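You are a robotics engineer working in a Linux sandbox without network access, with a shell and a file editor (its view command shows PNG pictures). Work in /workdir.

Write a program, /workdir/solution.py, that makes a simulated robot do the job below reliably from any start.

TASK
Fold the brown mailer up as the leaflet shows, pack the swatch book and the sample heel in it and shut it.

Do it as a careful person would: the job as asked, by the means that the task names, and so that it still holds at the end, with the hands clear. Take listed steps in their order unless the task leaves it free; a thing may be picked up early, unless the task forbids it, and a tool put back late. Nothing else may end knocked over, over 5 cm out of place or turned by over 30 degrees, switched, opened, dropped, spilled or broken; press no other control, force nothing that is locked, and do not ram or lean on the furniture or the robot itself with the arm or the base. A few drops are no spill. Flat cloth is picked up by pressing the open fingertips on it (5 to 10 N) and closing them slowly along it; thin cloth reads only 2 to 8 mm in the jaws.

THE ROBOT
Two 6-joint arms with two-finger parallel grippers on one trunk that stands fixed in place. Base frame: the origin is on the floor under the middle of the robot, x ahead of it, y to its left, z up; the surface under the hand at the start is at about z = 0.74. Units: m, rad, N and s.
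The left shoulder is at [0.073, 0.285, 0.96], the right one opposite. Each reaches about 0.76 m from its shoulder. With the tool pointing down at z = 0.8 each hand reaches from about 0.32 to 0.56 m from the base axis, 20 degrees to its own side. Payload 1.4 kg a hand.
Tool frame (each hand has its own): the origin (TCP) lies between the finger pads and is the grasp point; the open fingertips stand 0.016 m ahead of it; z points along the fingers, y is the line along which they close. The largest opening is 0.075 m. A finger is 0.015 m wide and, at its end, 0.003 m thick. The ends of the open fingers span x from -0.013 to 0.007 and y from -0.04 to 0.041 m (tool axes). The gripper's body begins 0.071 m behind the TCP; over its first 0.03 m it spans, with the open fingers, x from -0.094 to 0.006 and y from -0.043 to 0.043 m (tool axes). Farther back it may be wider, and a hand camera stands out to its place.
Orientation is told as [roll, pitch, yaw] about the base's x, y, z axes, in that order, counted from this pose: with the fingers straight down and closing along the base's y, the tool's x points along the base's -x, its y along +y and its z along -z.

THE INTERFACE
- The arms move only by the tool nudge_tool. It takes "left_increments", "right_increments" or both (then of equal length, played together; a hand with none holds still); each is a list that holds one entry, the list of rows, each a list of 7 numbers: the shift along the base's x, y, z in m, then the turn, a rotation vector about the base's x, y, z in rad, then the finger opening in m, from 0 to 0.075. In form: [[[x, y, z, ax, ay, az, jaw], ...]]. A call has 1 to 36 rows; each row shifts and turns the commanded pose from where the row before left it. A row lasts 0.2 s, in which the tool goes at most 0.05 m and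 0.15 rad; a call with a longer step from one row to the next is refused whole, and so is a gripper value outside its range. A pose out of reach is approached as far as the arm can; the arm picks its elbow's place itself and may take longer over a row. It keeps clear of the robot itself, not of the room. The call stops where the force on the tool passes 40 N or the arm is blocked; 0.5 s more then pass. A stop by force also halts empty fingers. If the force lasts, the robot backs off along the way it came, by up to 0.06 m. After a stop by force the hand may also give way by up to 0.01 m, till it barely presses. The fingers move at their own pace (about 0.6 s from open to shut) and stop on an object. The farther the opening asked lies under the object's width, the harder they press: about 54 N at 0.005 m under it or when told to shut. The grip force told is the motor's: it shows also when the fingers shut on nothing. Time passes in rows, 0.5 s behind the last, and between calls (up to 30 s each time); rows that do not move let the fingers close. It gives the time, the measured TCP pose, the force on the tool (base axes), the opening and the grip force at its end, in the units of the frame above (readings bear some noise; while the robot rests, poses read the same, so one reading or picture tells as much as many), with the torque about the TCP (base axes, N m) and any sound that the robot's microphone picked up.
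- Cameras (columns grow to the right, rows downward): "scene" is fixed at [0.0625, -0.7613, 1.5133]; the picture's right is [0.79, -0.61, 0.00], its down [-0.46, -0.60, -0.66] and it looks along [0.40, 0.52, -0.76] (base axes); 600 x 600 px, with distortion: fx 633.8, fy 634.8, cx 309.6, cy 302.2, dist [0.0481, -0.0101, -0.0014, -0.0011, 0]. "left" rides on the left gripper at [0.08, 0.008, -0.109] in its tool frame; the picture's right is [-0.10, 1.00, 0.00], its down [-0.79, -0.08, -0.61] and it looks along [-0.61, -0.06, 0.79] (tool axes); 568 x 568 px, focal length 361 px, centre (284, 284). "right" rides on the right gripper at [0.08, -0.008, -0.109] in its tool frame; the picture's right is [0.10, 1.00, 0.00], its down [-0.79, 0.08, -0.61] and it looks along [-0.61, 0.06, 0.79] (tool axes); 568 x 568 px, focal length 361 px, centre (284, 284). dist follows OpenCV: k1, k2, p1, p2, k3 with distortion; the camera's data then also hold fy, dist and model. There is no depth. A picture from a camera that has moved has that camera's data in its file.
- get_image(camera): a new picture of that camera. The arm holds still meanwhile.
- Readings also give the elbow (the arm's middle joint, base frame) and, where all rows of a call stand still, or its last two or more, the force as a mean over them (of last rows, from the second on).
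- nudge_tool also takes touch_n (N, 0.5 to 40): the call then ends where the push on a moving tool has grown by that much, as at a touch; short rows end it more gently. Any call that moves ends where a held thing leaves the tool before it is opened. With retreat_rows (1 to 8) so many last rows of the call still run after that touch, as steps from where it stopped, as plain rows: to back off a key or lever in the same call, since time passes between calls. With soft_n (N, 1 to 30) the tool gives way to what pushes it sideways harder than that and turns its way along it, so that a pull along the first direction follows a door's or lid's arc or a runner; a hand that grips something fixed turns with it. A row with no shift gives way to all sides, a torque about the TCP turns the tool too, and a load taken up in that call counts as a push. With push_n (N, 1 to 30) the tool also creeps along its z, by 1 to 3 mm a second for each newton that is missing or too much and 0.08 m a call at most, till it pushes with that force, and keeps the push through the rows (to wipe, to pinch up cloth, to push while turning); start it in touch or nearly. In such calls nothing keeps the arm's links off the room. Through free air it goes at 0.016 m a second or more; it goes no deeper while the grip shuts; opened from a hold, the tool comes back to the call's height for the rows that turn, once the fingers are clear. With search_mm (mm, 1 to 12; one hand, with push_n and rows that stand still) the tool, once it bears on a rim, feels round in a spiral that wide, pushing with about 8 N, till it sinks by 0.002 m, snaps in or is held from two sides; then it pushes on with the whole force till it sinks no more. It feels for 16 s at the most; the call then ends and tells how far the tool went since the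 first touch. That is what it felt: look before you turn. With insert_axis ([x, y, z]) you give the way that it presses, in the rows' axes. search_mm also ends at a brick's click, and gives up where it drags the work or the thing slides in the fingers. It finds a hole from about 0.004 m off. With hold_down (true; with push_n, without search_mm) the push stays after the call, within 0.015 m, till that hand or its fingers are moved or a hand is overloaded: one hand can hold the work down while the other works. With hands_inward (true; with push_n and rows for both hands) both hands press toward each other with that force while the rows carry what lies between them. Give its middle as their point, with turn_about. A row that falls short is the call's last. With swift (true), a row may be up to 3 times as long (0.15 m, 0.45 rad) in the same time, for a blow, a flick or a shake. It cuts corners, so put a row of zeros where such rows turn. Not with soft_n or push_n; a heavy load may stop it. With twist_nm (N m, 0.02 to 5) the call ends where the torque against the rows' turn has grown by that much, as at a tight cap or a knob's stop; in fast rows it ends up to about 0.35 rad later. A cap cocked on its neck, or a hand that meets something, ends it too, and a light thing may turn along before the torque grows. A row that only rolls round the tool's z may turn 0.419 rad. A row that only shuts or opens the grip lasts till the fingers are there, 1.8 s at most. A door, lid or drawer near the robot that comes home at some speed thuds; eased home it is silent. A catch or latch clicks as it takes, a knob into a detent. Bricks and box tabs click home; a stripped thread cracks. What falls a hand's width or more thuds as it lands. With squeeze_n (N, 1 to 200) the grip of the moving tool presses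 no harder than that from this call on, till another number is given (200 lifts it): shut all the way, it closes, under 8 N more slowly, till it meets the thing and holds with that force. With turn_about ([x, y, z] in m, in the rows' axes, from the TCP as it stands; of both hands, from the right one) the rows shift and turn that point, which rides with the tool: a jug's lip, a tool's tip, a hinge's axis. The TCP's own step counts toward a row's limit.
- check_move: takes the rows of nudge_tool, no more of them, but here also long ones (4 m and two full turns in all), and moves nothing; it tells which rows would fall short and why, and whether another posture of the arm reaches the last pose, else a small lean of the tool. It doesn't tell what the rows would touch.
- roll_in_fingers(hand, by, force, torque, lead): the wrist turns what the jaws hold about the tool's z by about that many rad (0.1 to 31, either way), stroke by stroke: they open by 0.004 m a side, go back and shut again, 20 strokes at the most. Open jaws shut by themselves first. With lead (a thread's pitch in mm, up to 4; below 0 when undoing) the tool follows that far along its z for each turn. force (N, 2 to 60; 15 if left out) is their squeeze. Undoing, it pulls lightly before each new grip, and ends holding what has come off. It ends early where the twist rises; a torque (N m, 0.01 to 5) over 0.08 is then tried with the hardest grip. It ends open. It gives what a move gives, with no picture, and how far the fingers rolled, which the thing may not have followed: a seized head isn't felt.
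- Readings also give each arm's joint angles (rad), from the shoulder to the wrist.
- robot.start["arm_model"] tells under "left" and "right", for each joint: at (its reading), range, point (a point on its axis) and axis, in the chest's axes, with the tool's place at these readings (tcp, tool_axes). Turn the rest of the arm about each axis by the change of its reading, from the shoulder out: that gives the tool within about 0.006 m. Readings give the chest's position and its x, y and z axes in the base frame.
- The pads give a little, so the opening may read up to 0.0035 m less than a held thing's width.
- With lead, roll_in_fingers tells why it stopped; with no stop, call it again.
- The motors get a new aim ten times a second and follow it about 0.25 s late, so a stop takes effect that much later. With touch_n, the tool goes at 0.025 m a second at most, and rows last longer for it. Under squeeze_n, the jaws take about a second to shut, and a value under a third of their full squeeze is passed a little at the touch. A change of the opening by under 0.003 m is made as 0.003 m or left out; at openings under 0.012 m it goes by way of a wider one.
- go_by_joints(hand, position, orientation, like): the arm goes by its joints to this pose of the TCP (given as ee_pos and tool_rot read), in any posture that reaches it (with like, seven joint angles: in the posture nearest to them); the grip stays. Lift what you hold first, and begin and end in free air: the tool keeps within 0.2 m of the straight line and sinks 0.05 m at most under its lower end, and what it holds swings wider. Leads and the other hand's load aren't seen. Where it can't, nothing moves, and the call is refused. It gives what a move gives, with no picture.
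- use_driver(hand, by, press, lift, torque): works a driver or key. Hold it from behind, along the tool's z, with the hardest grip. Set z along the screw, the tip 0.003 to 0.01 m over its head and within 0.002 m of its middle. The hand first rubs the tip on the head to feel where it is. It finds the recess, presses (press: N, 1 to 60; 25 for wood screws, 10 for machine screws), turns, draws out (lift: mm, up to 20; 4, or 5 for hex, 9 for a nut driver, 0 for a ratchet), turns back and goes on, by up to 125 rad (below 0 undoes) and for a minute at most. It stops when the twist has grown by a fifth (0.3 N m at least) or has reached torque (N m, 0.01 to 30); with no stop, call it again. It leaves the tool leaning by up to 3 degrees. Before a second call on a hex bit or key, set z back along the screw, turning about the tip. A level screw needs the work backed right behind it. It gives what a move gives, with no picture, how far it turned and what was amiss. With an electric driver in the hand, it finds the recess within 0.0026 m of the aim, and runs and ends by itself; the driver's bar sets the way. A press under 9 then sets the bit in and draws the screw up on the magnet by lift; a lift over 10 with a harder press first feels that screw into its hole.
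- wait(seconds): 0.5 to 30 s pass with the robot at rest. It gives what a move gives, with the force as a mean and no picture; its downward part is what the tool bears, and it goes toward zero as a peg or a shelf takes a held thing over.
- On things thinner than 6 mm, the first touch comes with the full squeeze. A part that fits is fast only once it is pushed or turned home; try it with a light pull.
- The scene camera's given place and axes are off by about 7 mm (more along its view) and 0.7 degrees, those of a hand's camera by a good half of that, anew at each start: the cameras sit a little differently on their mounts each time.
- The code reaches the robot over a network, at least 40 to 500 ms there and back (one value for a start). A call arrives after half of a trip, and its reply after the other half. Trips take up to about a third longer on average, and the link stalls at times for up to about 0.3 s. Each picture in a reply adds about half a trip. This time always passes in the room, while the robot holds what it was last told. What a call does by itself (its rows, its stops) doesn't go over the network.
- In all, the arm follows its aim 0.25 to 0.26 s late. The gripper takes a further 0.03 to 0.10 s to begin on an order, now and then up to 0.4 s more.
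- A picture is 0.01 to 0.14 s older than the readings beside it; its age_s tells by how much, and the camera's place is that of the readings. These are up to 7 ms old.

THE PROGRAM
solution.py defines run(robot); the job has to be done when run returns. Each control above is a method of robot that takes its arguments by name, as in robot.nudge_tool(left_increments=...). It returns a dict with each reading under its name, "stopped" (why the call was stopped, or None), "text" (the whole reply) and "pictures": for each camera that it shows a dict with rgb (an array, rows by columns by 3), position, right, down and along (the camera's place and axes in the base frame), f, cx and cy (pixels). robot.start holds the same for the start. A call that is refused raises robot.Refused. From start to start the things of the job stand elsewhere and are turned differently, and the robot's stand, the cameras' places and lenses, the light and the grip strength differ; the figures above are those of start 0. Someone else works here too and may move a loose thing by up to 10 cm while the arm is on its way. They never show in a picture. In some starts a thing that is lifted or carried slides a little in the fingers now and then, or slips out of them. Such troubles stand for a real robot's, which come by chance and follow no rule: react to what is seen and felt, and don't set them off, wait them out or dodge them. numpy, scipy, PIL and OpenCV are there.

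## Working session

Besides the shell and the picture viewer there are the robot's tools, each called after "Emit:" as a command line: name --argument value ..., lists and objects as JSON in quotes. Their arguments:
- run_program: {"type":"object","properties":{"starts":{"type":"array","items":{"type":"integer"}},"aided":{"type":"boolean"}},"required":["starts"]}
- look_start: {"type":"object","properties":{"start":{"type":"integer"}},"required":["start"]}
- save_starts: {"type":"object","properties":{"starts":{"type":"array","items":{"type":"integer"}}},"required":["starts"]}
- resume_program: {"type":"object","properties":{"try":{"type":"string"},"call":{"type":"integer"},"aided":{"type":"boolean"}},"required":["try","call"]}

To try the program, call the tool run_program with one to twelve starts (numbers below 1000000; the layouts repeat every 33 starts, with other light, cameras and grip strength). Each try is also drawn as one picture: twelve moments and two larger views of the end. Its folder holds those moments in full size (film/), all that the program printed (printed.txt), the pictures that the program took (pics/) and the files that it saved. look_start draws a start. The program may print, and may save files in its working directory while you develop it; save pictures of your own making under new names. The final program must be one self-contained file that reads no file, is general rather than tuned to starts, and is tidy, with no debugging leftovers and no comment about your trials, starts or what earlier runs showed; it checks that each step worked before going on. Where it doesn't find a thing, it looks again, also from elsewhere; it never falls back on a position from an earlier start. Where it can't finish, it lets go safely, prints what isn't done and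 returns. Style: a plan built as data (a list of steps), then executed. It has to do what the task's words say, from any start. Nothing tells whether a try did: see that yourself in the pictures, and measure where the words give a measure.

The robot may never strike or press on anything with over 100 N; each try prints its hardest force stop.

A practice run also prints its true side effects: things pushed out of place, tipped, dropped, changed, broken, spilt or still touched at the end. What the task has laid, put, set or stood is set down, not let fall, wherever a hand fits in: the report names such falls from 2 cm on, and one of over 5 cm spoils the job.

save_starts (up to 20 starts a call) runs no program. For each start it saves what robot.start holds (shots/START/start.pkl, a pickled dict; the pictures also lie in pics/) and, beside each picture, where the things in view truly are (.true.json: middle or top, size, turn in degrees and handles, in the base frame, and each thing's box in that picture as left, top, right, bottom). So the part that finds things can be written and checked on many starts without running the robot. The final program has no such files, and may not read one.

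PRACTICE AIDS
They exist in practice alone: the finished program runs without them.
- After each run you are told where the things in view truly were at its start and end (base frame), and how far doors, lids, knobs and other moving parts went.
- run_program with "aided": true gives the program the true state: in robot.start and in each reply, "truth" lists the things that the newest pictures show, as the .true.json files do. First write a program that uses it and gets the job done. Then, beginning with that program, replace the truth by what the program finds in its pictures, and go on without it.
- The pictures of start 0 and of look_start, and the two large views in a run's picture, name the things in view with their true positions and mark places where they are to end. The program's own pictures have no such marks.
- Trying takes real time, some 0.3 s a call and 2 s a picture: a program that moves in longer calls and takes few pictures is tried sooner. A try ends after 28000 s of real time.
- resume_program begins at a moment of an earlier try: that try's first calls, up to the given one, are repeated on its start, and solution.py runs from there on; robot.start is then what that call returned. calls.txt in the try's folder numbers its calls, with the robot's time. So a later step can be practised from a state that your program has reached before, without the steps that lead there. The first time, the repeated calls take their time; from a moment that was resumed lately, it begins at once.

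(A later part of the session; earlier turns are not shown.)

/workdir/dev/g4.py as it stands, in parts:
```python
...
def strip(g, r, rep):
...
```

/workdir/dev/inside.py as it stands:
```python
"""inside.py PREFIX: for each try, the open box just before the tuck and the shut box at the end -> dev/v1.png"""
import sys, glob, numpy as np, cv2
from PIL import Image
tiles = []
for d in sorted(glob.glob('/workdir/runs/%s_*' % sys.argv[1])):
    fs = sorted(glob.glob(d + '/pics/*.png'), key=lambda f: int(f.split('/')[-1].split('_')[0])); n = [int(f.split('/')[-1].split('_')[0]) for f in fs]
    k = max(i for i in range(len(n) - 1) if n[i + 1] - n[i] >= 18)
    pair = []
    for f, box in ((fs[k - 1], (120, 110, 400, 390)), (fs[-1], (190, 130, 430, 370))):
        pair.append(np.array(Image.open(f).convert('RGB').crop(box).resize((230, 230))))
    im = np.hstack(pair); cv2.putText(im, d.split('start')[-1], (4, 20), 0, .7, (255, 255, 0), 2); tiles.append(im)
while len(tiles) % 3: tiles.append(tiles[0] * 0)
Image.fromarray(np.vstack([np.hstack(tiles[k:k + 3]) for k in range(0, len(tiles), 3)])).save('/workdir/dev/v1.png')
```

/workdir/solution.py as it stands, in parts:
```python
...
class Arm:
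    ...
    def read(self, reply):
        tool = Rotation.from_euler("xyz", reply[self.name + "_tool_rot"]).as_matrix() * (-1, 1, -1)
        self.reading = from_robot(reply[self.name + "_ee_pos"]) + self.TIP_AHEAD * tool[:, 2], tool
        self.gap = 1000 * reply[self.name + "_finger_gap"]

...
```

```bash
cd /workdir; cat src/p4.py src/p7.py
```

```text
# --------------------------------------------------------------------------------------- hands

def attitude(slope, yaw=0, roll=0, tipped=0):
    """The way the fingers point and the side their camera is on, in a Hand's axes.

    The fingers point inward, down by slope and toward the lid by yaw. The camera is on the
    robot's side, or rolled underneath from there. All that is then tipped toward the robot.
    """
    pointing = np.array([sin(yaw) * cos(slope), -cos(yaw) * cos(slope), -sin(slope)])
    level = np.array([-cos(yaw), -sin(yaw), 0])
    camera_side = level * cos(roll) + np.cross(pointing, level) * sin(roll)
    return np.array([pointing, camera_side]) @ rotation(np.radians(tipped) * Y)


def on_panel(panel, spot, **angles):
    """Where a spot of the flat blank is at these angles, and the way its panel folds there."""
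    turn, shift = panel_frames(ZERO, angles)[panel]
    return turn @ spot + shift, turn[:, 2]


class Hand:
    """An arm at work on a thing, in that thing's axes u, w and z.

    w runs toward the arm's own side, so the mailer's near panels are always the left_ ones.
    """

    def __init__(self, body, arm, pose):
        self.body, self.arm, self.pose = body, arm, np.array(pose, float)
        self.origin, self.axes = placed(ZERO, pose), heading(pose[2]) * (1, arm.side, 1)

    def place(self, point):
        return self.origin + self.axes @ point

    def key(self, tip, directions, force=ZERO, jaw=0, loads=None):
        loads = [(self.place(at), self.axes @ push) for at, push in loads or [(tip, force)]]
        return self.arm.key(self.place(tip), tool_axes(*directions @ self.axes.T), jaw, loads)

    def push(self, contact, directions, force=0):
        tip, way = contact
        return self.key(tip, directions, force * way)

    def span(self, loads, pointing, camera_side):
        """The key with one fingertip at each of two (point, force) loads."""
        (first, _), (second, _) = loads
        side = np.cross(second - first, pointing)
        directions = np.array([pointing, side * np.sign(side @ camera_side)])
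        return self.key((first + second) / 2, directions, jaw=np.linalg.norm(second - first), loads=loads)

    def tip(self):
        return (self.arm.true_pose(self.arm.reading)[0] - self.origin) @ self.axes

    def move(self, *keys, **options):
        self.body.move({self.arm: keys}, **options)

    def follow(self, *keys):
        """Stops at each key, and makes up for how far the soft arm lags there by up to 5 N more push."""
        limit, lag = 5000 * np.array([0.45, 0.45, 0.35, 0.25, 0.2, 0.06]) / Arm.STIFFNESS, 0
        for key in keys:
            self.move(key._replace(push=key.push + lag))
            lag = np.clip(lag + 0.8 * (key.joints - self.arm.inverse(*self.arm.reading)), -limit, limit)

    def swing(self, *keys):
        self.body.swing({self.arm: keys})

    def enter(self, key, distance=70):
        self.swing(self.arm.backed(key, distance))

    def leave(self, *keys, distance=70):
        self.move(*keys, self.arm.backed(keys[-1], distance), step=20, hold=0)


def watch(job, *names):
    """Takes hands up and aside, to where their cameras see the mailer."""
    hands = [job.hand(name, ZERO) for name in names if not job.arms[name].watching]
    if hands:
        job.body.swing({hand.arm: [hand.key((390, 230, 235), attitude(80, 0, 90))] for hand in hands}, hold=1)
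    for hand in hands:
        job.body.anchor(hand.arm)
        hand.arm.watching = True


def approach(job, name, key_for, distance):
    """Brings a hand to short of a key on the mailer, and follows if the mailer is moved meanwhile."""
    for _ in range(4):
        hand = job.hand(name)
        hand.enter(key_for(hand), distance)
        if not any(arm.watching for arm in job.arms.values()) or job.look() < 10:
            return job.hand(name)
        watch(job, name)
    raise Trouble("the mailer doesn't stay where it is")


class Press(namedtuple("Press", "arm spot attitude force")):
    """Shut fingers that hold the card down on the table."""

    def key(self, hand, share=1.0, brace=0, height=0):
        return hand.key((*self.spot, CARD + height), attitude(*self.attitude), (0, -brace, -share * self.force))

    def take(self, job):
        hand = approach(job, self.arm, lambda hand: self.key(hand, 0), 100)
        hand.move(self.key(hand, 0, height=25), step=30, hold=0)
        hand.move(*[self.key(hand, share) for share in (0, 0.5, 1)])
        return hand

    def release(self, hand):
        hand.leave(self.key(hand, 0.5), self.key(hand, 0), self.key(hand, 0, height=20), distance=80)


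def check_pinched(hand, panel):
    if not 0.8 < hand.arm.gap < 6:
        raise Trouble(f"the {panel} isn't between the fingers")


class Grip(namedtuple("Grip", "arm x angle height slope")):
    """Fingers that take the front wall, slide the mailer to x and hold it down there."""

    def key(self, hand, share=1.0, brace=0, angle=None, jaw=0):
        angle = angle or self.angle
        tip, _ = on_panel("front", (-64 - self.height, 54, CARD / 2), front=angle)
        return hand.key(tip, attitude(self.slope, 0, 90, 90 - angle), (0, -brace, -share * 20), jaw)

    def take(self, job):
        angle = self.angle if job.home else np.clip(job.angles["front"], 65, 80)
        hand = approach(job, self.arm, lambda hand: self.key(hand, 0, angle=angle, jaw=55), 110)
        hand.move(self.key(hand, 0, angle=angle, jaw=55), step=15, hold=0)
        hand.move(self.key(hand, 0, angle=angle, jaw=20), self.key(hand, 0, angle=angle), hold=3, squeeze_n=200)
        check_pinched(hand, "front wall")
        hand = job.hand(self.arm, (self.x, roomy_pose(job, (400, 0, 0))[1], 0))
        hand.move(self.key(hand, 0.05))
        hand.move(self.key(hand))
        return hand

    def release(self, hand):
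        hand.move(self.key(hand, 0))
        hand.move(self.key(hand, 0, jaw=55), hold=2)
        hand.leave(self.key(hand, 0, angle=82, jaw=55), distance=110)


def change_hold(job, hold):
    if job.hold not in (None, hold):
        job.hold.release(job.holder)
        if not hold or hold.arm != job.hold.arm:
            watch(job, job.hold.arm)
        job.hold = None
    if job.hold != hold:
        job.holder, job.hold = hold.take(job), hold


def let_go(job):
    """Eases both hands off whatever they touch, from wherever they are, and takes them away."""
    for arm in sorted(job.arms.values(), key=lambda arm: job.hold is not None and arm.name == job.hold.arm):
        if not arm.watching:
            here = Key(arm.inverse(*arm.reading), 0, arm.aim.jaw)
            opened = here._replace(jaw=arm.gap + 20 * (arm.gap > 1))
            for key in (here, opened, arm.backed(opened, 70), arm.backed(opened, 140)):
                with suppress(Trouble):
                    job.body.move({arm: [key]}, step=15, hold=2, squeeze_n=200)
            with suppress(Trouble):
                watch(job, arm.name)
    job.hold = None
# ---------------------------------------------------------------------------------------- plan

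TRIES = 6
PARTLY = (0, 0.3, 0.6)


class Chore(namedtuple("Chore", "name action check arguments", defaults=[()])):
    """A step that has both hands to itself."""

    def done(self, job):
        return self.check(job, *self.arguments)

    def do(self, job):
        change_hold(job, None)
        self.action(job, *self.arguments)

    def review(self, job):
        if surveyed(job):
            job.look()
        for thing in job.places.keys() & self.arguments:
            find(job, thing, [], job.places[thing])


class Fold(namedtuple("Fold", "name hold arm action creases arguments", defaults=[()])):
    """A step in which one hand folds while the other holds; creases gives (least, usual, most) angles."""

    def done(self, job):
        return all(least <= job.angles[name] <= most for name, (least, _, most) in self.creases.items())

    def do(self, job):
        change_hold(job, self.hold)
        job.look()
        more_views = self.action(job, job.hand(self.arm), *self.arguments)
        watch(job, self.arm)
        self.review(job, [1], more_views)

    def review(self, job, shares=PARTLY, more_views=None):
        job.look({name: usual for name, (_, usual, _) in self.creases.items()}, shares, more_views)


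class Lock(Fold):
    """A fold that also has to be heard or felt to go home."""

    def is_home(self, job):
        return not job.home.isdisjoint(self.creases)

    def done(self, job):
        return self.is_home(job) and super().done(job)

    def do(self, job):
        job.home -= self.creases.keys()
        super().do(job)

    def review(self, job, shares=PARTLY, more_views=None):
        super().review(job, [1] if self.is_home(job) else shares, more_views)


def ear_steps(side, hold):
    return [Fold(f"turn the {side} {wall} ear in", hold, side, fold_ear, {f"{side}_{wall}_ear": (65, 88, 130)}, [wall])
            for wall in ("front", "back")]


def side_wall_steps(side, hold):
    return [
        Fold(f"pry the {side} inner wall up", hold, side, pry_up, {f"{side}_inner": (15, 24, 180)}, (-12, 173, 61, 49)),
        Lock(f"roll the {side} side wall over", hold, side, roll_side_wall,
             {f"{side}_outer": (70, 90, 130), f"{side}_top": (0, 90, 180), f"{side}_inner": (0, 90, 180)}),
    ]


def wing_step(side, hold):
    return Fold(f"fold the {side} lid wing", hold, side, fold_wing, {f"{side}_wing": (78, 86, 120)})


# Each stage is a list of steps. When one fails, its stage is gone through again for what isn't done.
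PLAN = [
    [Chore("find the mailer, the swatch book and the sample heel", survey, surveyed),
     Chore("set the swatch book aside", set_aside, out_of_the_way, [BOOK]),
     Chore("set the sample heel aside", set_aside, out_of_the_way, [HEEL])],

    [Chore("slide the blank within reach of both hands", slide, lies_at, [(385, -10, -30)]),
     Fold("pry the right lid wing up", Press("left", (175, 30), (48, 60, 60), 24), "right", pry_up,
          {"right_wing": (16, 26, 90)}, (198, 92.6, 53.3, 35)),
     Fold("break the front wall's crease", Press("left", (-85, 30), (61, 0, 77), 24), "right", break_crease,
          {"front": (12, 22, 110)}, ("front", 62, 16, 2)),
     Fold("break the back wall's crease", Press("left", (0, 62), (59, 0, 90), 22), "right", break_crease,
          {"back": (23, 36, 110)}, ("back", 78, 38, 3))],

    [Chore("turn the mailer square to the robot", slide, lies_at, [(400, 0, 0)]),
     Fold("fold the front wall up", Press("left", (15, 15), (55,), 24), "right", fold_front, {"front": (50, 72, 110)}),
     Fold("fold the back wall up", Press("left", (-15, 156), (50, 5), 24), "right", fold_back,
          {"back": (80, 95, 110), "left_back_ear": (-70, -33, 20), "right_back_ear": (-70, -33, 20)})],

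    [*ear_steps("right", Grip("left", 412, 85, 20, 61)),
     *ear_steps("left", Grip("right", 412, 85, 20, 61)),
     Fold("set the back wall upright", Grip("right", 412, 85, 20, 61), "left", right_back_wall, {"back": (83, 88, 91)}),
     *side_wall_steps("left", Grip("right", 465, 87, 20, 61))],

    [Fold("bend the right lid wing back", Grip("left", 465, 90, 20, 61), "right", bend_wing_back,
          {"right_wing": (-60, -10, -1)}),
     *side_wall_steps("right", Grip("left", 465, 90, 20, 61))],

    [Chore("pack the sample heel", pack, packed, [HEEL, -30]),
     Chore("pack the swatch book", pack, packed, [BOOK, 37])],

    [Fold("fold the tuck flap", Grip("left", 465, 90, 42, 48), "right", fold_flap, {"flap": (42, 55, 110)}),
     wing_step("right", Grip("left", 465, 90, 42, 48)),
     wing_step("left", Grip("right", 465, 90, 42, 48))],

    [Chore("draw the mailer nearer", draw_near, is_near, [Grip("right", 415, 90, 42, 48)])],

    [Fold("tuck the wings and the flap in", Backstop("left"), "right", tuck_lid,
          {"lid": (62, 72, 100), "flap": (80, 102, 130)}),
     Lock("press the lid shut", None, "right", press_lid,
          {"front": (80, 90, 105), "lid": (85, 90, 100), "flap": (75, 90, 130)})],
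]


def attempt(step, job):
    """Does a step unless it is done; gives what stood in the way if it isn't seen to be done then."""
    problem = "it didn't come out right"
    try:
        if not step.done(job):
            step.do(job)
    except Trouble as trouble:
        problem = str(trouble)
        let_go(job)
        with suppress(Trouble):
            step.review(job)
    return None if step.done(job) else problem


def carry_out(stage, job):
    """Gives the step of a stage that keeps failing and what stands in its way, or None."""
    failures = Counter()
    while True:
        for step in stage:
            problem = attempt(step, job)
            if problem:
                break
        else:
            return None
        failures[step.name] += 1
        if failures[step.name] == TRIES:
            return step, problem


def run(robot):
    job, steps = Job(robot), sum(PLAN, [])
    for stage in PLAN:
        failure = carry_out(stage, job)
        if failure:
            step, problem = failure
            let_go(job)
            print(f"Could not {step.name}: {problem}.")
            print("Not done:", "; ".join(later.name for later in steps[steps.index(step):]))
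            return
    print("The mailer is folded, packed and shut.")
```

```bash
cd /workdir; python3 - <<'EOT'
import glob
open('solution.py', 'w').write('\n\n\n'.join(open(f).read().strip('\n') for f in sorted(glob.glob('src_112/p*.py'))) + '\n')
EOT
cp solution.py solution_112.py; python3 dev/inside.py 112; cat dev/y1.py; cat dev/devrun.py
```

```text
"""patch: probes the roll's first stage"""
import sol, devrun
from sol import *
def roll(job, hand):
    P = job.body.robot; s = hand.arm.name
    def on_inner(outer, top, inner, along, gap): return on_panel("left_inner", (-15, 173 + along, -gap), left_outer=outer, left_top=top, left_inner=inner)
    def raising(angle, force=2.5):
        jaw, slope, roll = blend(angle, ((0, 0, 35, 10), (20, 0, 32, 0), (90, 40, 28, 0))); tip, way = on_inner(angle, 0, 26, 40, 3.5); d = attitude(slope, 33, roll)
        return hand.key(tip + np.cross(*d) * jaw / 2, d, jaw=jaw, loads=[(tip, force * way)])
    def rolling(top, inner, along, of, f, direction, gap1, gap2=0.5):
        first, w1 = on_panel("left_outer", (-15, 151, -gap1), left_outer=90); second, w2 = on_inner(90, top, inner, along, gap2)
        first[1] = max(first[1], second[1] + 0.5 * (second[2] - first[2])); push = f * np.array([0, -cos(direction), -sin(direction)])
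        key = hand.span([(first, of * w1), (second, push)], cos(35) * unit(np.cross(X, second - first)) + sin(35) * X, -X)
        return {hand.arm: [key], job.holder.arm: [job.hold.key(job.holder, brace=-0.5 * push[1])]}
    def state():
        A = P.angles(); tool = hand.axes.T @ hand.arm.true_pose(hand.arm.reading)[1]; y = tool[:, 1] * np.sign(tool[2, 1]); t = hand.tip() + y * hand.arm.gap / 2
        return A[s + '_top'], A[s + '_inner'], t
    high, low, *way_in = [hand.key(tip, attitude(36, 33, 10)) for tip in ((-35, 270, 90), (-35, 258, 25), (-32, 247, 5), (-15, 217, 5))]
    hand.swing(high, low); hand.move(*way_in, raising(0, 1)); hand.move(*map(raising, range(15, 91, 15)))
    for along, direction in ((12, 65), (12, 40), (4, 40), (4, 55), (8, 65), (8, 40), (8, 50)):
        hand.move(raising(90)); k = rolling(4, 26, along, 0, 2.5, 30, .5)[hand.arm][0]; hand.follow(k, k, k); out = ['%.1f/%.1f@%s' % (*state()[:2], devrun.I(state()[2]))]
        for f in (6, 8, 10, 12, 14, 16):
            job.body.move(rolling(*blend(f, ((2.5, 4, 26), (12, 16, 46))), along, 0, f, direction, 5), step=10, hold=2); t, i, tip = state(); out.append('%dN %.1f/%.1f@%s' % (f, t, i, devrun.I(tip)))
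            if i > 41 or t > 15.5: break
        devrun.log('PROBE', along, direction, ' '.join(out))
        if i > 60 or t > 25: break
    raise SystemExit
for st in sol.PLAN:
    for k, x in enumerate(st):
        if x.action is sol.roll_side_wall: st[k] = x._replace(action=roll)
"""runs dev/sol.py with truth logging, state pickling and resume"""
import sys, pickle, inspect, time, traceback, glob
import numpy as np, cv2, sol
from sol import *
np.set_printoptions(precision=1, suppress=True, linewidth=200)
OPT = dict(big=22, force=False, resume=None, first=0, last=99, patch=None)
def short(n): return ''.join(w[0] for w in n.split('_')) if '_' in n else n
class Proxy:
    def __init__(s, robot):
        s.r, s.Refused, s.n, s.T, s.fresh = robot, robot.Refused, 0, {}, set(); s.start = s.take(dict(robot.start)); s.pics = []; s.clock = 0
    def take(s, r):
        L = r.pop('truth', None) or []; s.clock = r.get('clock', getattr(s, 'clock', 0))
        N = {t['name'].replace('brown mailer ', '').replace('lid wing', 'wing').replace('tuck ', '').replace('wall top', 'top').replace(' wall', '').replace(' ', '_'): t for t in L}
        s.T.update(N); s.fresh = set(N); return r
    def __getattr__(s, name):
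        def call(**k):
            s.n += 1; r = s.take(dict(getattr(s.r, name)(**k)))
            if name == 'get_image': s.pics.append(k['camera'])
            if 'left_force' in r: s.last = r
            if r.get('stopped') or 'short by' in r['text']: log('  STOP', r.get('stopped'), *[str(v)[-160:] for kk, v in r.items() if kk != 'text' and 'short by' in str(v)], show=True)
            if r.get('heard'): log('  HEARD', r['heard'])
            return r
        return call
    def angles(s): return {k: t['now'] for k, t in s.T.items() if 'now' in t}
    def pose(s):
        m = s.T.get('brown_mailer'); return np.array([m['centre'][0] * 1000, m['centre'][1] * 1000, (m['yaw'] + 270) % 360 - 180]) if m else np.zeros(3)
LOG = None
def log(*a, show=False):
    t = ' '.join(map(str, a)); LOG.write(t + '\n'); LOG.flush()
    if show: print(t[:170])
I = lambda v: ','.join('%d' % round(x) for x in v)
def run(robot):
    global LOG
    LOG = open('log.txt', 'w'); P = Proxy(robot); states = {}; seen = {}; looks = []
    if OPT['patch']: __import__(OPT['patch'])
    if OPT['resume']:
        states = pickle.load(open(glob.glob('/workdir/runs/%s*/state.pkl' % OPT['resume'])[0], 'rb')); name = OPT.get('state') or sum(sol.PLAN, [])[OPT['first']].name
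        P.n, P.T, data = states[name]; job = pickle.loads(data); job.body.robot = P; job.places = dict(zip((BOOK, HEEL), job.places.values())); states = {k: v for k, v in states.items() if v[0] <= P.n}; [setattr(a, 'adrift', getattr(a, 'adrift', False)) for a in job.arms.values()]; job.home = getattr(job, 'home', None) or {n + '_inner' for n in getattr(job, 'clicked', ())}
    else: job = Job(P)
    def changes():
        out = []
        for k, v in P.angles().items():
            if abs(v - seen.get(k, 0)) > 1.5: out.append('%s=%.0f' % (short(k), v)); seen[k] = v
        if apart(P.pose(), seen.get('pose', ZERO)) > 2.5: seen['pose'] = P.pose(); out.append('@' + I(P.pose()))
        for k in ('swatch_book', 'sample_heel'):
            c = np.r_[np.multiply(P.T[k]['centre'], 1000), P.T[k]['yaw'], P.T[k].get('tilt', 0)] if k in P.T else np.zeros(5)
            if np.abs(c - seen.get(k, 0)).max() > 2.5: seen[k] = c; out.append(k[-4:] + '=' + I(c))
        if 'orange_t-shirt' in P.T:
            t = P.T['orange_t-shirt']; c = 1000 * np.array([t['centre'], t['neck'], *t['own_corners']]); c0 = seen.setdefault('shirt0', c)
            if np.abs(c - seen.get('shirt', c0)).max() > 2.5: seen['shirt'] = c; out.append('SHIRT' + I(np.linalg.norm(c - c0, axis=1)))
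        t = P.T.get('brown_mailer', {}).get('tilt', 0)
        return ' '.join(out) + (' TILT%d' % t if t > 1 else '')
    def where(): f = [f for f in inspect.stack(0)[2:] if f.function not in ('move', 'swing', 'enter', 'leave', 'follow')][0]; return '%s:%d' % (f.function, f.lineno - f.frame.f_code.co_firstlineno)
    _move, _wait, _look, _carry, _views, _let = Body.move, Body.wait, Job.look, sol.attempt, Job.views, sol.let_go
    def move(s, paths, **o):
        try: _move(s, paths, **o)
        finally:
            t = ''
            for a, keys in paths.items():
                if job.pose is not None and o.get('step', 0) < 40:
                    h = job.hand(a.name); want = (a.true_pose(a.chain(keys[-1].joints)[:2])[0] - h.origin) @ h.axes
                    rot = np.degrees(rotation_vector(a.reading[1] @ a.chain(keys[-1].joints)[1].T)) @ h.axes * a.side
                    t += ' %s[%s e%s g%.1f%s%s]' % (a.name[0], I(h.tip()), I(h.tip() - want), a.gap, (' r' + I(rot)) * bool(np.abs(rot).max() > 3), (' F' + I(np.array(P.last[a.name + '_force']) @ h.axes) + ' S%d' % P.last[a.name + '_finger_force']) * bool(OPT.get('force')))
            for a in s.arms.values():
                F = np.array(P.last[a.name + '_force'])
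                if np.linalg.norm(F) > OPT['big'] and job.pose is not None and np.linalg.norm(F - seen.get(a.name, 0)) > 3: t += ' F%s%s=%d' % (a.name[0], I(F @ job.hand(a.name).axes), np.linalg.norm(F)); seen[a.name] = F
            c = changes()
            if c or t: log(' #%d %s%s %s' % (P.n, where(), t, c))
    def wait(s, t): _wait(s, t); log(' #%d wait %s %s' % (P.n, t, changes()))
    def views(s): V = _views(s); looks.append(dict(n=P.n, pose=s.pose, angles=dict(s.angles), cams=[(c, v.eye, v.axes) for c, v in zip(P.pics[-len(V):], V)], pic=len(P.pics), truth=(P.pose(), P.angles()))); return V
    def look(s, expected=(), *more):
        try: return _look(s, expected, *more)
        finally:
            A = P.angles(); looks[-1].update(expected=dict(expected), fit=(s.pose, dict(s.angles)))
            log(' #%d LOOK%d %s' % (P.n, len(looks) - 1, 'd' + I(s.pose - P.pose())), ' '.join('%s=%.0f(%.0f)' % (short(k), v, A.get(k, 0)) for k, v in s.angles.items() if k in expected or abs(v - A.get(k, 0)) > 5), changes())
    _sight = sol.sighting; sights = []
    def sight(thing, views, room, last, *more):
        p = _sight(thing, views, room, last, *more); t = P.T.get(thing.name.replace(' ', '_')); t = np.r_[np.multiply(t['centre'][:2], 1000), t['yaw']] if t else ZERO
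        sights.append(dict(thing=thing.name, cams=[(v.i, v.eye, v.axes) for v in views], room=room, last=last, found=p, truth=t, pose=job.pose, angles=dict(job.angles))); pickle.dump(sights, open('sights.pkl', 'wb'))
        log(' #%d SIGHT%d %s n%d last %s -> %s true %s' % (P.n, len(sights) - 1, thing.name[-4:], len(views), I(last), p is not None and I(p), I(t))); return p
    _view = Job.view
    def view(s, camera): v = _view(s, camera); v.i = len(P.pics) - 1; return v
    sol.sighting, Job.view = sight, view
    def let_go(job): log('  TROUBLE', sys.exc_info()[1], show=True); _let(job)
    STEPS = sum(sol.PLAN, []); begun = []
    def carry(step, job):
        i = [s.name for s in STEPS].index(step.name)
        if i < OPT['first'] and not begun: return None
        if step.name not in begun: job.body.robot = None; states[step.name] = (P.n, dict(P.T), pickle.dumps(job)); job.body.robot = P
        elif step.done(job): return None
        begun.append(step.name); pickle.dump(states, open('state.pkl', 'wb')); pickle.dump(looks, open('looks.pkl', 'wb'))
        if i > OPT['last']: raise SystemExit
        log('== %d %s (#%d, %.0f s)' % (i, step.name, P.n, P.clock)); problem = _carry(step, job)
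        if problem: log('  MISS', i, step.name, show=True)
        return problem
    Body.move, Body.wait, Job.look, Job.views, sol.let_go, sol.attempt = move, wait, look, views, let_go, carry
    try:
        if OPT.get('prep'):
            job.body.listen(P.start); P.T = {}
            if OPT['prep'] == 'free':
                job.hold = None
                for a in job.arms.values(): a.slacken(); a.watching = False
                watch(job, *job.arms)
            STEPS[OPT['first']].review(job)
        for stage in sol.PLAN:
            failure = sol.carry_out(stage, job)
            if failure: log('FAILED', failure[0].name, failure[1], show=True); _let(job); break
        else: log('DONE', show=True)
    except SystemExit: pass
    except Exception: log(traceback.format_exc()); print(traceback.format_exc()[-500:])
    pickle.dump(looks, open('looks.pkl', 'wb')); log('END #%d' % P.n, ' '.join('%s=%.0f' % (short(k), v) for k, v in sorted(P.angles().items()) if abs(v) > 2), show=True)
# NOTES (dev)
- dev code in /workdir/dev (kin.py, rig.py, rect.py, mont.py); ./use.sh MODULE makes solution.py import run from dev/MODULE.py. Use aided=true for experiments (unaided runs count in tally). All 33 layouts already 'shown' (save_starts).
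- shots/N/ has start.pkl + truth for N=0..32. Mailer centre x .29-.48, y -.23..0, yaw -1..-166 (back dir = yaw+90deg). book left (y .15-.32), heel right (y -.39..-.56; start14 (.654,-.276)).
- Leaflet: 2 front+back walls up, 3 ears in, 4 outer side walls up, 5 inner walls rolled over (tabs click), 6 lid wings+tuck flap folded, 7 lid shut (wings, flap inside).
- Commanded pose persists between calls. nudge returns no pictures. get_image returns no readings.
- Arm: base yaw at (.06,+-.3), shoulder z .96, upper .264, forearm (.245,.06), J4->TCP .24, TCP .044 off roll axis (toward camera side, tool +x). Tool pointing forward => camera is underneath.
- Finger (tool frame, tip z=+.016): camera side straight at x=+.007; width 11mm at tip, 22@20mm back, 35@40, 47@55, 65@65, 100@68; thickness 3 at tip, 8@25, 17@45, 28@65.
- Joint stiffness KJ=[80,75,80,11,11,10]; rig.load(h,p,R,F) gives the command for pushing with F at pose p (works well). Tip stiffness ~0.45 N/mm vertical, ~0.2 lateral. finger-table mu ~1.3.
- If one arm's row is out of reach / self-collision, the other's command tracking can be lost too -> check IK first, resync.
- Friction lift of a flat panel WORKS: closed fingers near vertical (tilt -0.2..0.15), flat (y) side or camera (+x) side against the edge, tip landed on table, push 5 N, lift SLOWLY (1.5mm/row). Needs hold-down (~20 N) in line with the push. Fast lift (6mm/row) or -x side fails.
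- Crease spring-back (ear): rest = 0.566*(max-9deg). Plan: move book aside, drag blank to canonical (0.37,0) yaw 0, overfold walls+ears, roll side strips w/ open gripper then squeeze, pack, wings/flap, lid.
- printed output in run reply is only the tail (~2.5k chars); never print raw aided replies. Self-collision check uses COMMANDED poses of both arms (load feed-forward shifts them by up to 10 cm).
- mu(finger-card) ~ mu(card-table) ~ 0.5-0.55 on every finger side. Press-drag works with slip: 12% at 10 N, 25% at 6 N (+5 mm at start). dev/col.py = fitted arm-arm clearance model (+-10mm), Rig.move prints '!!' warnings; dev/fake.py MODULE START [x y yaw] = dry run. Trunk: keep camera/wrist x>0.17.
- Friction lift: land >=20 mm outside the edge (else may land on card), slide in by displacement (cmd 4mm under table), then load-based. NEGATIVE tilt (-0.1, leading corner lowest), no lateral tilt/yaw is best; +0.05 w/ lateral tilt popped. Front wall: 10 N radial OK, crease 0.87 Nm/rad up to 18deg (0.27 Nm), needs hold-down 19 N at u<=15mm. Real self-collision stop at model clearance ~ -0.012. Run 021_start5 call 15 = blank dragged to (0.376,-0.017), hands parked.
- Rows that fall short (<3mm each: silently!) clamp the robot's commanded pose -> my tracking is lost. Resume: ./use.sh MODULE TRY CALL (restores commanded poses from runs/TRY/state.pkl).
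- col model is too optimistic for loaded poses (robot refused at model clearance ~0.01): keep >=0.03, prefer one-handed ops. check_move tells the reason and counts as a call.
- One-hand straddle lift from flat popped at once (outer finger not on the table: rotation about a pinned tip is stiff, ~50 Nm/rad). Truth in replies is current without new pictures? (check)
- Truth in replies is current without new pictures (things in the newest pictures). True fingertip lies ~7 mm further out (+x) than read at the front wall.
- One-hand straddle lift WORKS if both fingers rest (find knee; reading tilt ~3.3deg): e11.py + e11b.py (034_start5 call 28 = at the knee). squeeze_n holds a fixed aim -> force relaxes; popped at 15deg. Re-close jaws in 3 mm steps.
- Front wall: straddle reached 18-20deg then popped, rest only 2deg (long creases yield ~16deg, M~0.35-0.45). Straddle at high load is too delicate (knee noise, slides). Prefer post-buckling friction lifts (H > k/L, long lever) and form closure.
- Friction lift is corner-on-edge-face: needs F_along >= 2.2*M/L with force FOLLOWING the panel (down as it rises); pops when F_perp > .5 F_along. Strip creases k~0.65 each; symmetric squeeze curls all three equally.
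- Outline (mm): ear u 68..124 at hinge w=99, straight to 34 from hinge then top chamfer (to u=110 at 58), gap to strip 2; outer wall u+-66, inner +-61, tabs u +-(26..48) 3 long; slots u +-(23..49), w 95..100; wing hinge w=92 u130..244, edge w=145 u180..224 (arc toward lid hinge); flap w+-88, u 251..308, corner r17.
< truncated lines 164-167 >
... roll-over + squeeze. Wings need >=80deg at lid 60deg to cam in.
```

View /workdir/dev/v1.png

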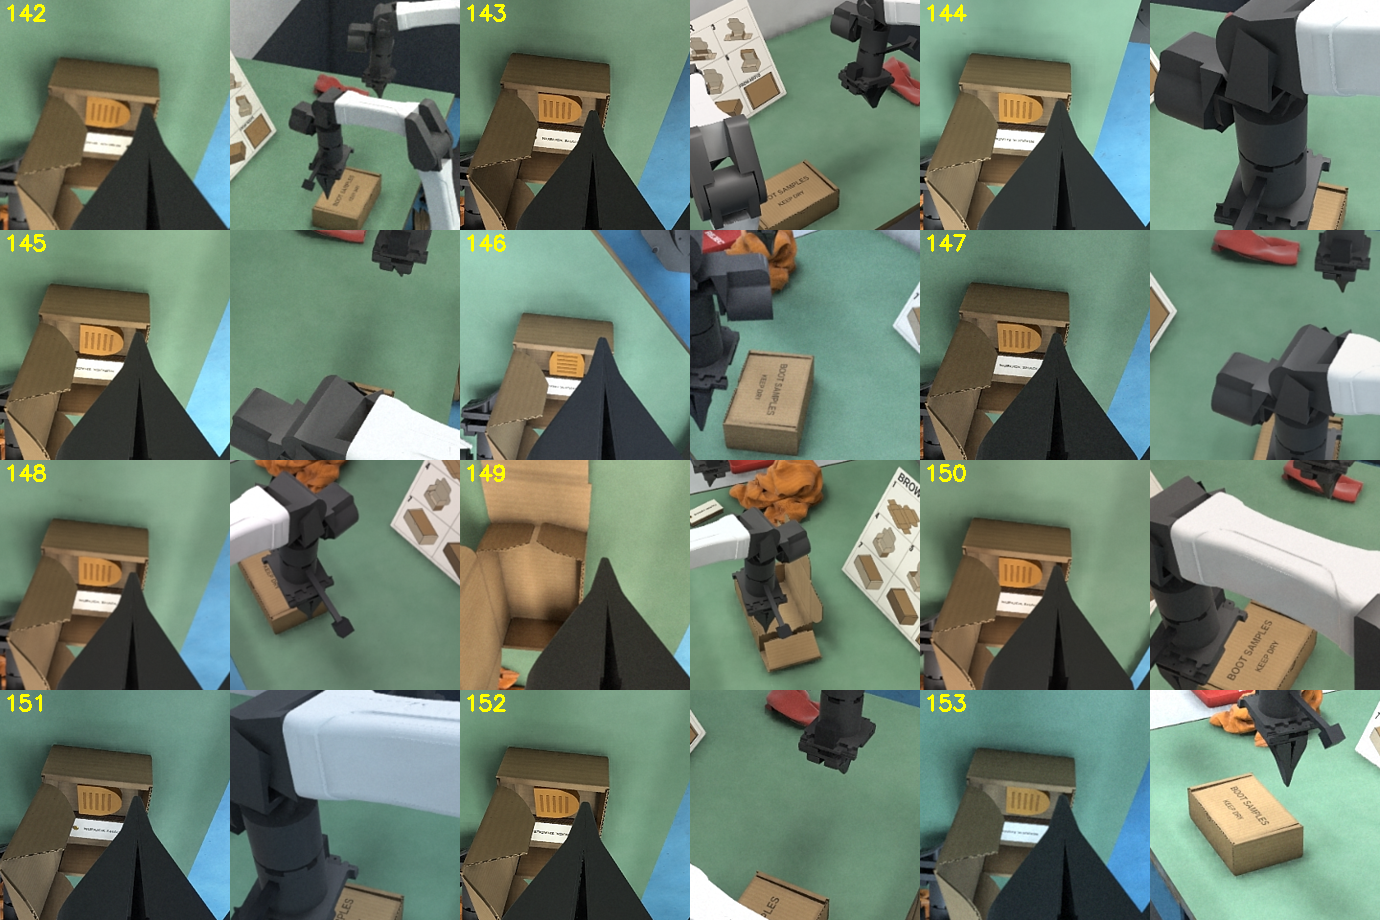

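```bash
cd /workdir; cat dev/x7.py; python3 dev/x7.py 101 102 107 108 113 | cut -c1-150; ls runs | tail -12; grep PROBE runs/119*/log.txt | cut -c1-220
```

```text
import glob, re, sys
out = []
for f in sorted(sum([glob.glob('/workdir/runs/%s*/log.txt' % p) for p in sys.argv[1:]], [])):
    A = {}; rows = None
    for l in open(f):
        for k, v in re.findall(r' ([lr][tio])=(-?\d+)(?![\d(])', l): A[k] = int(v)
        if l.startswith('== '):
            rows = None
            if 'roll the' in l: s = 'l' if 'left' in l else 'r'; rows = [f.split('/')[-2].replace('_start', '/') + s, (A.get(s + 't', 0), A.get(s + 'i', 0))]; out.append(rows)
        m = re.search(r'roll_side_wall:(\d+) [lr]\[(-?\d+),(-?\d+),(-?\d+)', l)
        if rows and m and m[1] in ('35', '39'): rows.append((A.get(s + 't', 0), A.get(s + 'i', 0), int(m[3]), int(m[4])))
out = [r for r in out if len(r) > 6]
print(len(out), 'with more rows:', sum(len(r) > 9 for r in out))
out.sort(key=lambda r: r[4][0] - r[4][1])
for r in out[:9] + out[len(out) // 2:][:2] + out[-2:] + [r for r in out if len(r) > 9][:4]: print(r[0], *['/'.join(map(str, x)) for x in r[1:9]])
20 with more rows: 0
108/103r 4/21 7/29/104/76 14/40/99/69 21/52/99/63 90/44/102/47 98/51/104/45 98/51/99/44
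108/23l 4/22 9/27/102/74 16/40/98/65 22/52/99/60 82/49/103/47 92/53/104/46 92/51/98/46
108/7l 4/20 8/26/104/74 14/37/101/65 23/44/101/60 72/47/106/50 72/58/104/51 72/68/99/48
113/151l 1/20 6/28/103/72 12/40/99/65 26/46/99/59 87/42/102/46 96/51/103/43 96/53/99/41
108/18r 6/20 11/27/103/74 16/34/99/66 25/42/97/62 83/42/103/49 83/42/102/53 88/42/97/54
108/103l 4/17 9/22/103/79 14/31/101/69 25/40/101/61 85/37/106/50 93/39/107/52 95/37/100/53
108/30l 4/18 9/25/100/75 14/34/97/68 31/40/97/59 98/32/102/46 98/43/102/48 98/43/97/49
108/18l 3/18 9/27/102/71 16/36/99/64 33/40/99/57 96/36/101/42 98/49/102/40 98/49/97/39
108/14l 3/17 9/26/103/74 16/35/100/66 32/38/100/60 82/37/102/49 94/42/105/48 96/44/98/46
108/23r 4/17 10/24/101/74 15/32/97/67 32/38/98/59 91/35/102/47 98/38/102/48 98/38/96/50
108/2r 5/17 8/24/101/76 17/33/99/68 33/37/99/61 92/34/103/49 98/41/103/48 98/38/97/49
108/129l 4/12 11/21/101/76 17/27/98/69 41/27/97/59 98/27/101/48 98/33/102/51 98/38/96/50
113/149r 3/12 12/22/100/75 20/28/98/68 49/28/98/59 99/25/101/48 99/40/100/46 99/44/95/45
112_start150
112_start151
112_start152
112_start153
113_start149
113_start151
114_start149
115_start151
116_start151
117_start20
118_start151
119_start151
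PROBE 12 65 5.2/30.4@-14,99,85 6N 7.5/33.5@-16,97,82 8N 9.9/37.9@-16,96,79 10N 14.0/44.8@-16,94,77
PROBE 12 40 5.0/29.8@-14,99,85 6N 7.8/33.1@-16,95,84 8N 11.8/39.8@-16,93,81 10N 14.8/44.7@-17,91,79
PROBE 4 40 4.6/28.5@-14,103,80 6N 7.6/30.0@-15,100,79 8N 9.1/32.6@-15,99,78 10N 12.0/36.5@-15,98,77 12N 13.6/38.7@-16,97,77 14N 18.7/41.3@-16,95,75
PROBE 4 55 9.9/28.7@-14,102,79 6N 10.0/28.7@-16,101,78 8N 11.5/29.3@-16,100,77 10N 15.2/34.5@-17,98,76 12N 17.2/37.3@-17,97,75
PROBE 8 65 9.2/28.1@-15,100,82 6N 11.4/30.5@-17,100,78 8N 13.0/32.5@-17,99,77 10N 16.5/38.2@-17,97,76
PROBE 8 40 9.4/28.5@-15,102,81 6N 12.6/31.2@-16,98,80 8N 13.5/32.7@-17,97,79 10N 17.8/38.5@-17,95,77
PROBE 8 50 9.7/28.5@-15,100,82 6N 11.1/29.5@-16,98,80 8N 14.9/35.0@-17,96,78 10N 18.2/39.7@-17,95,76
```

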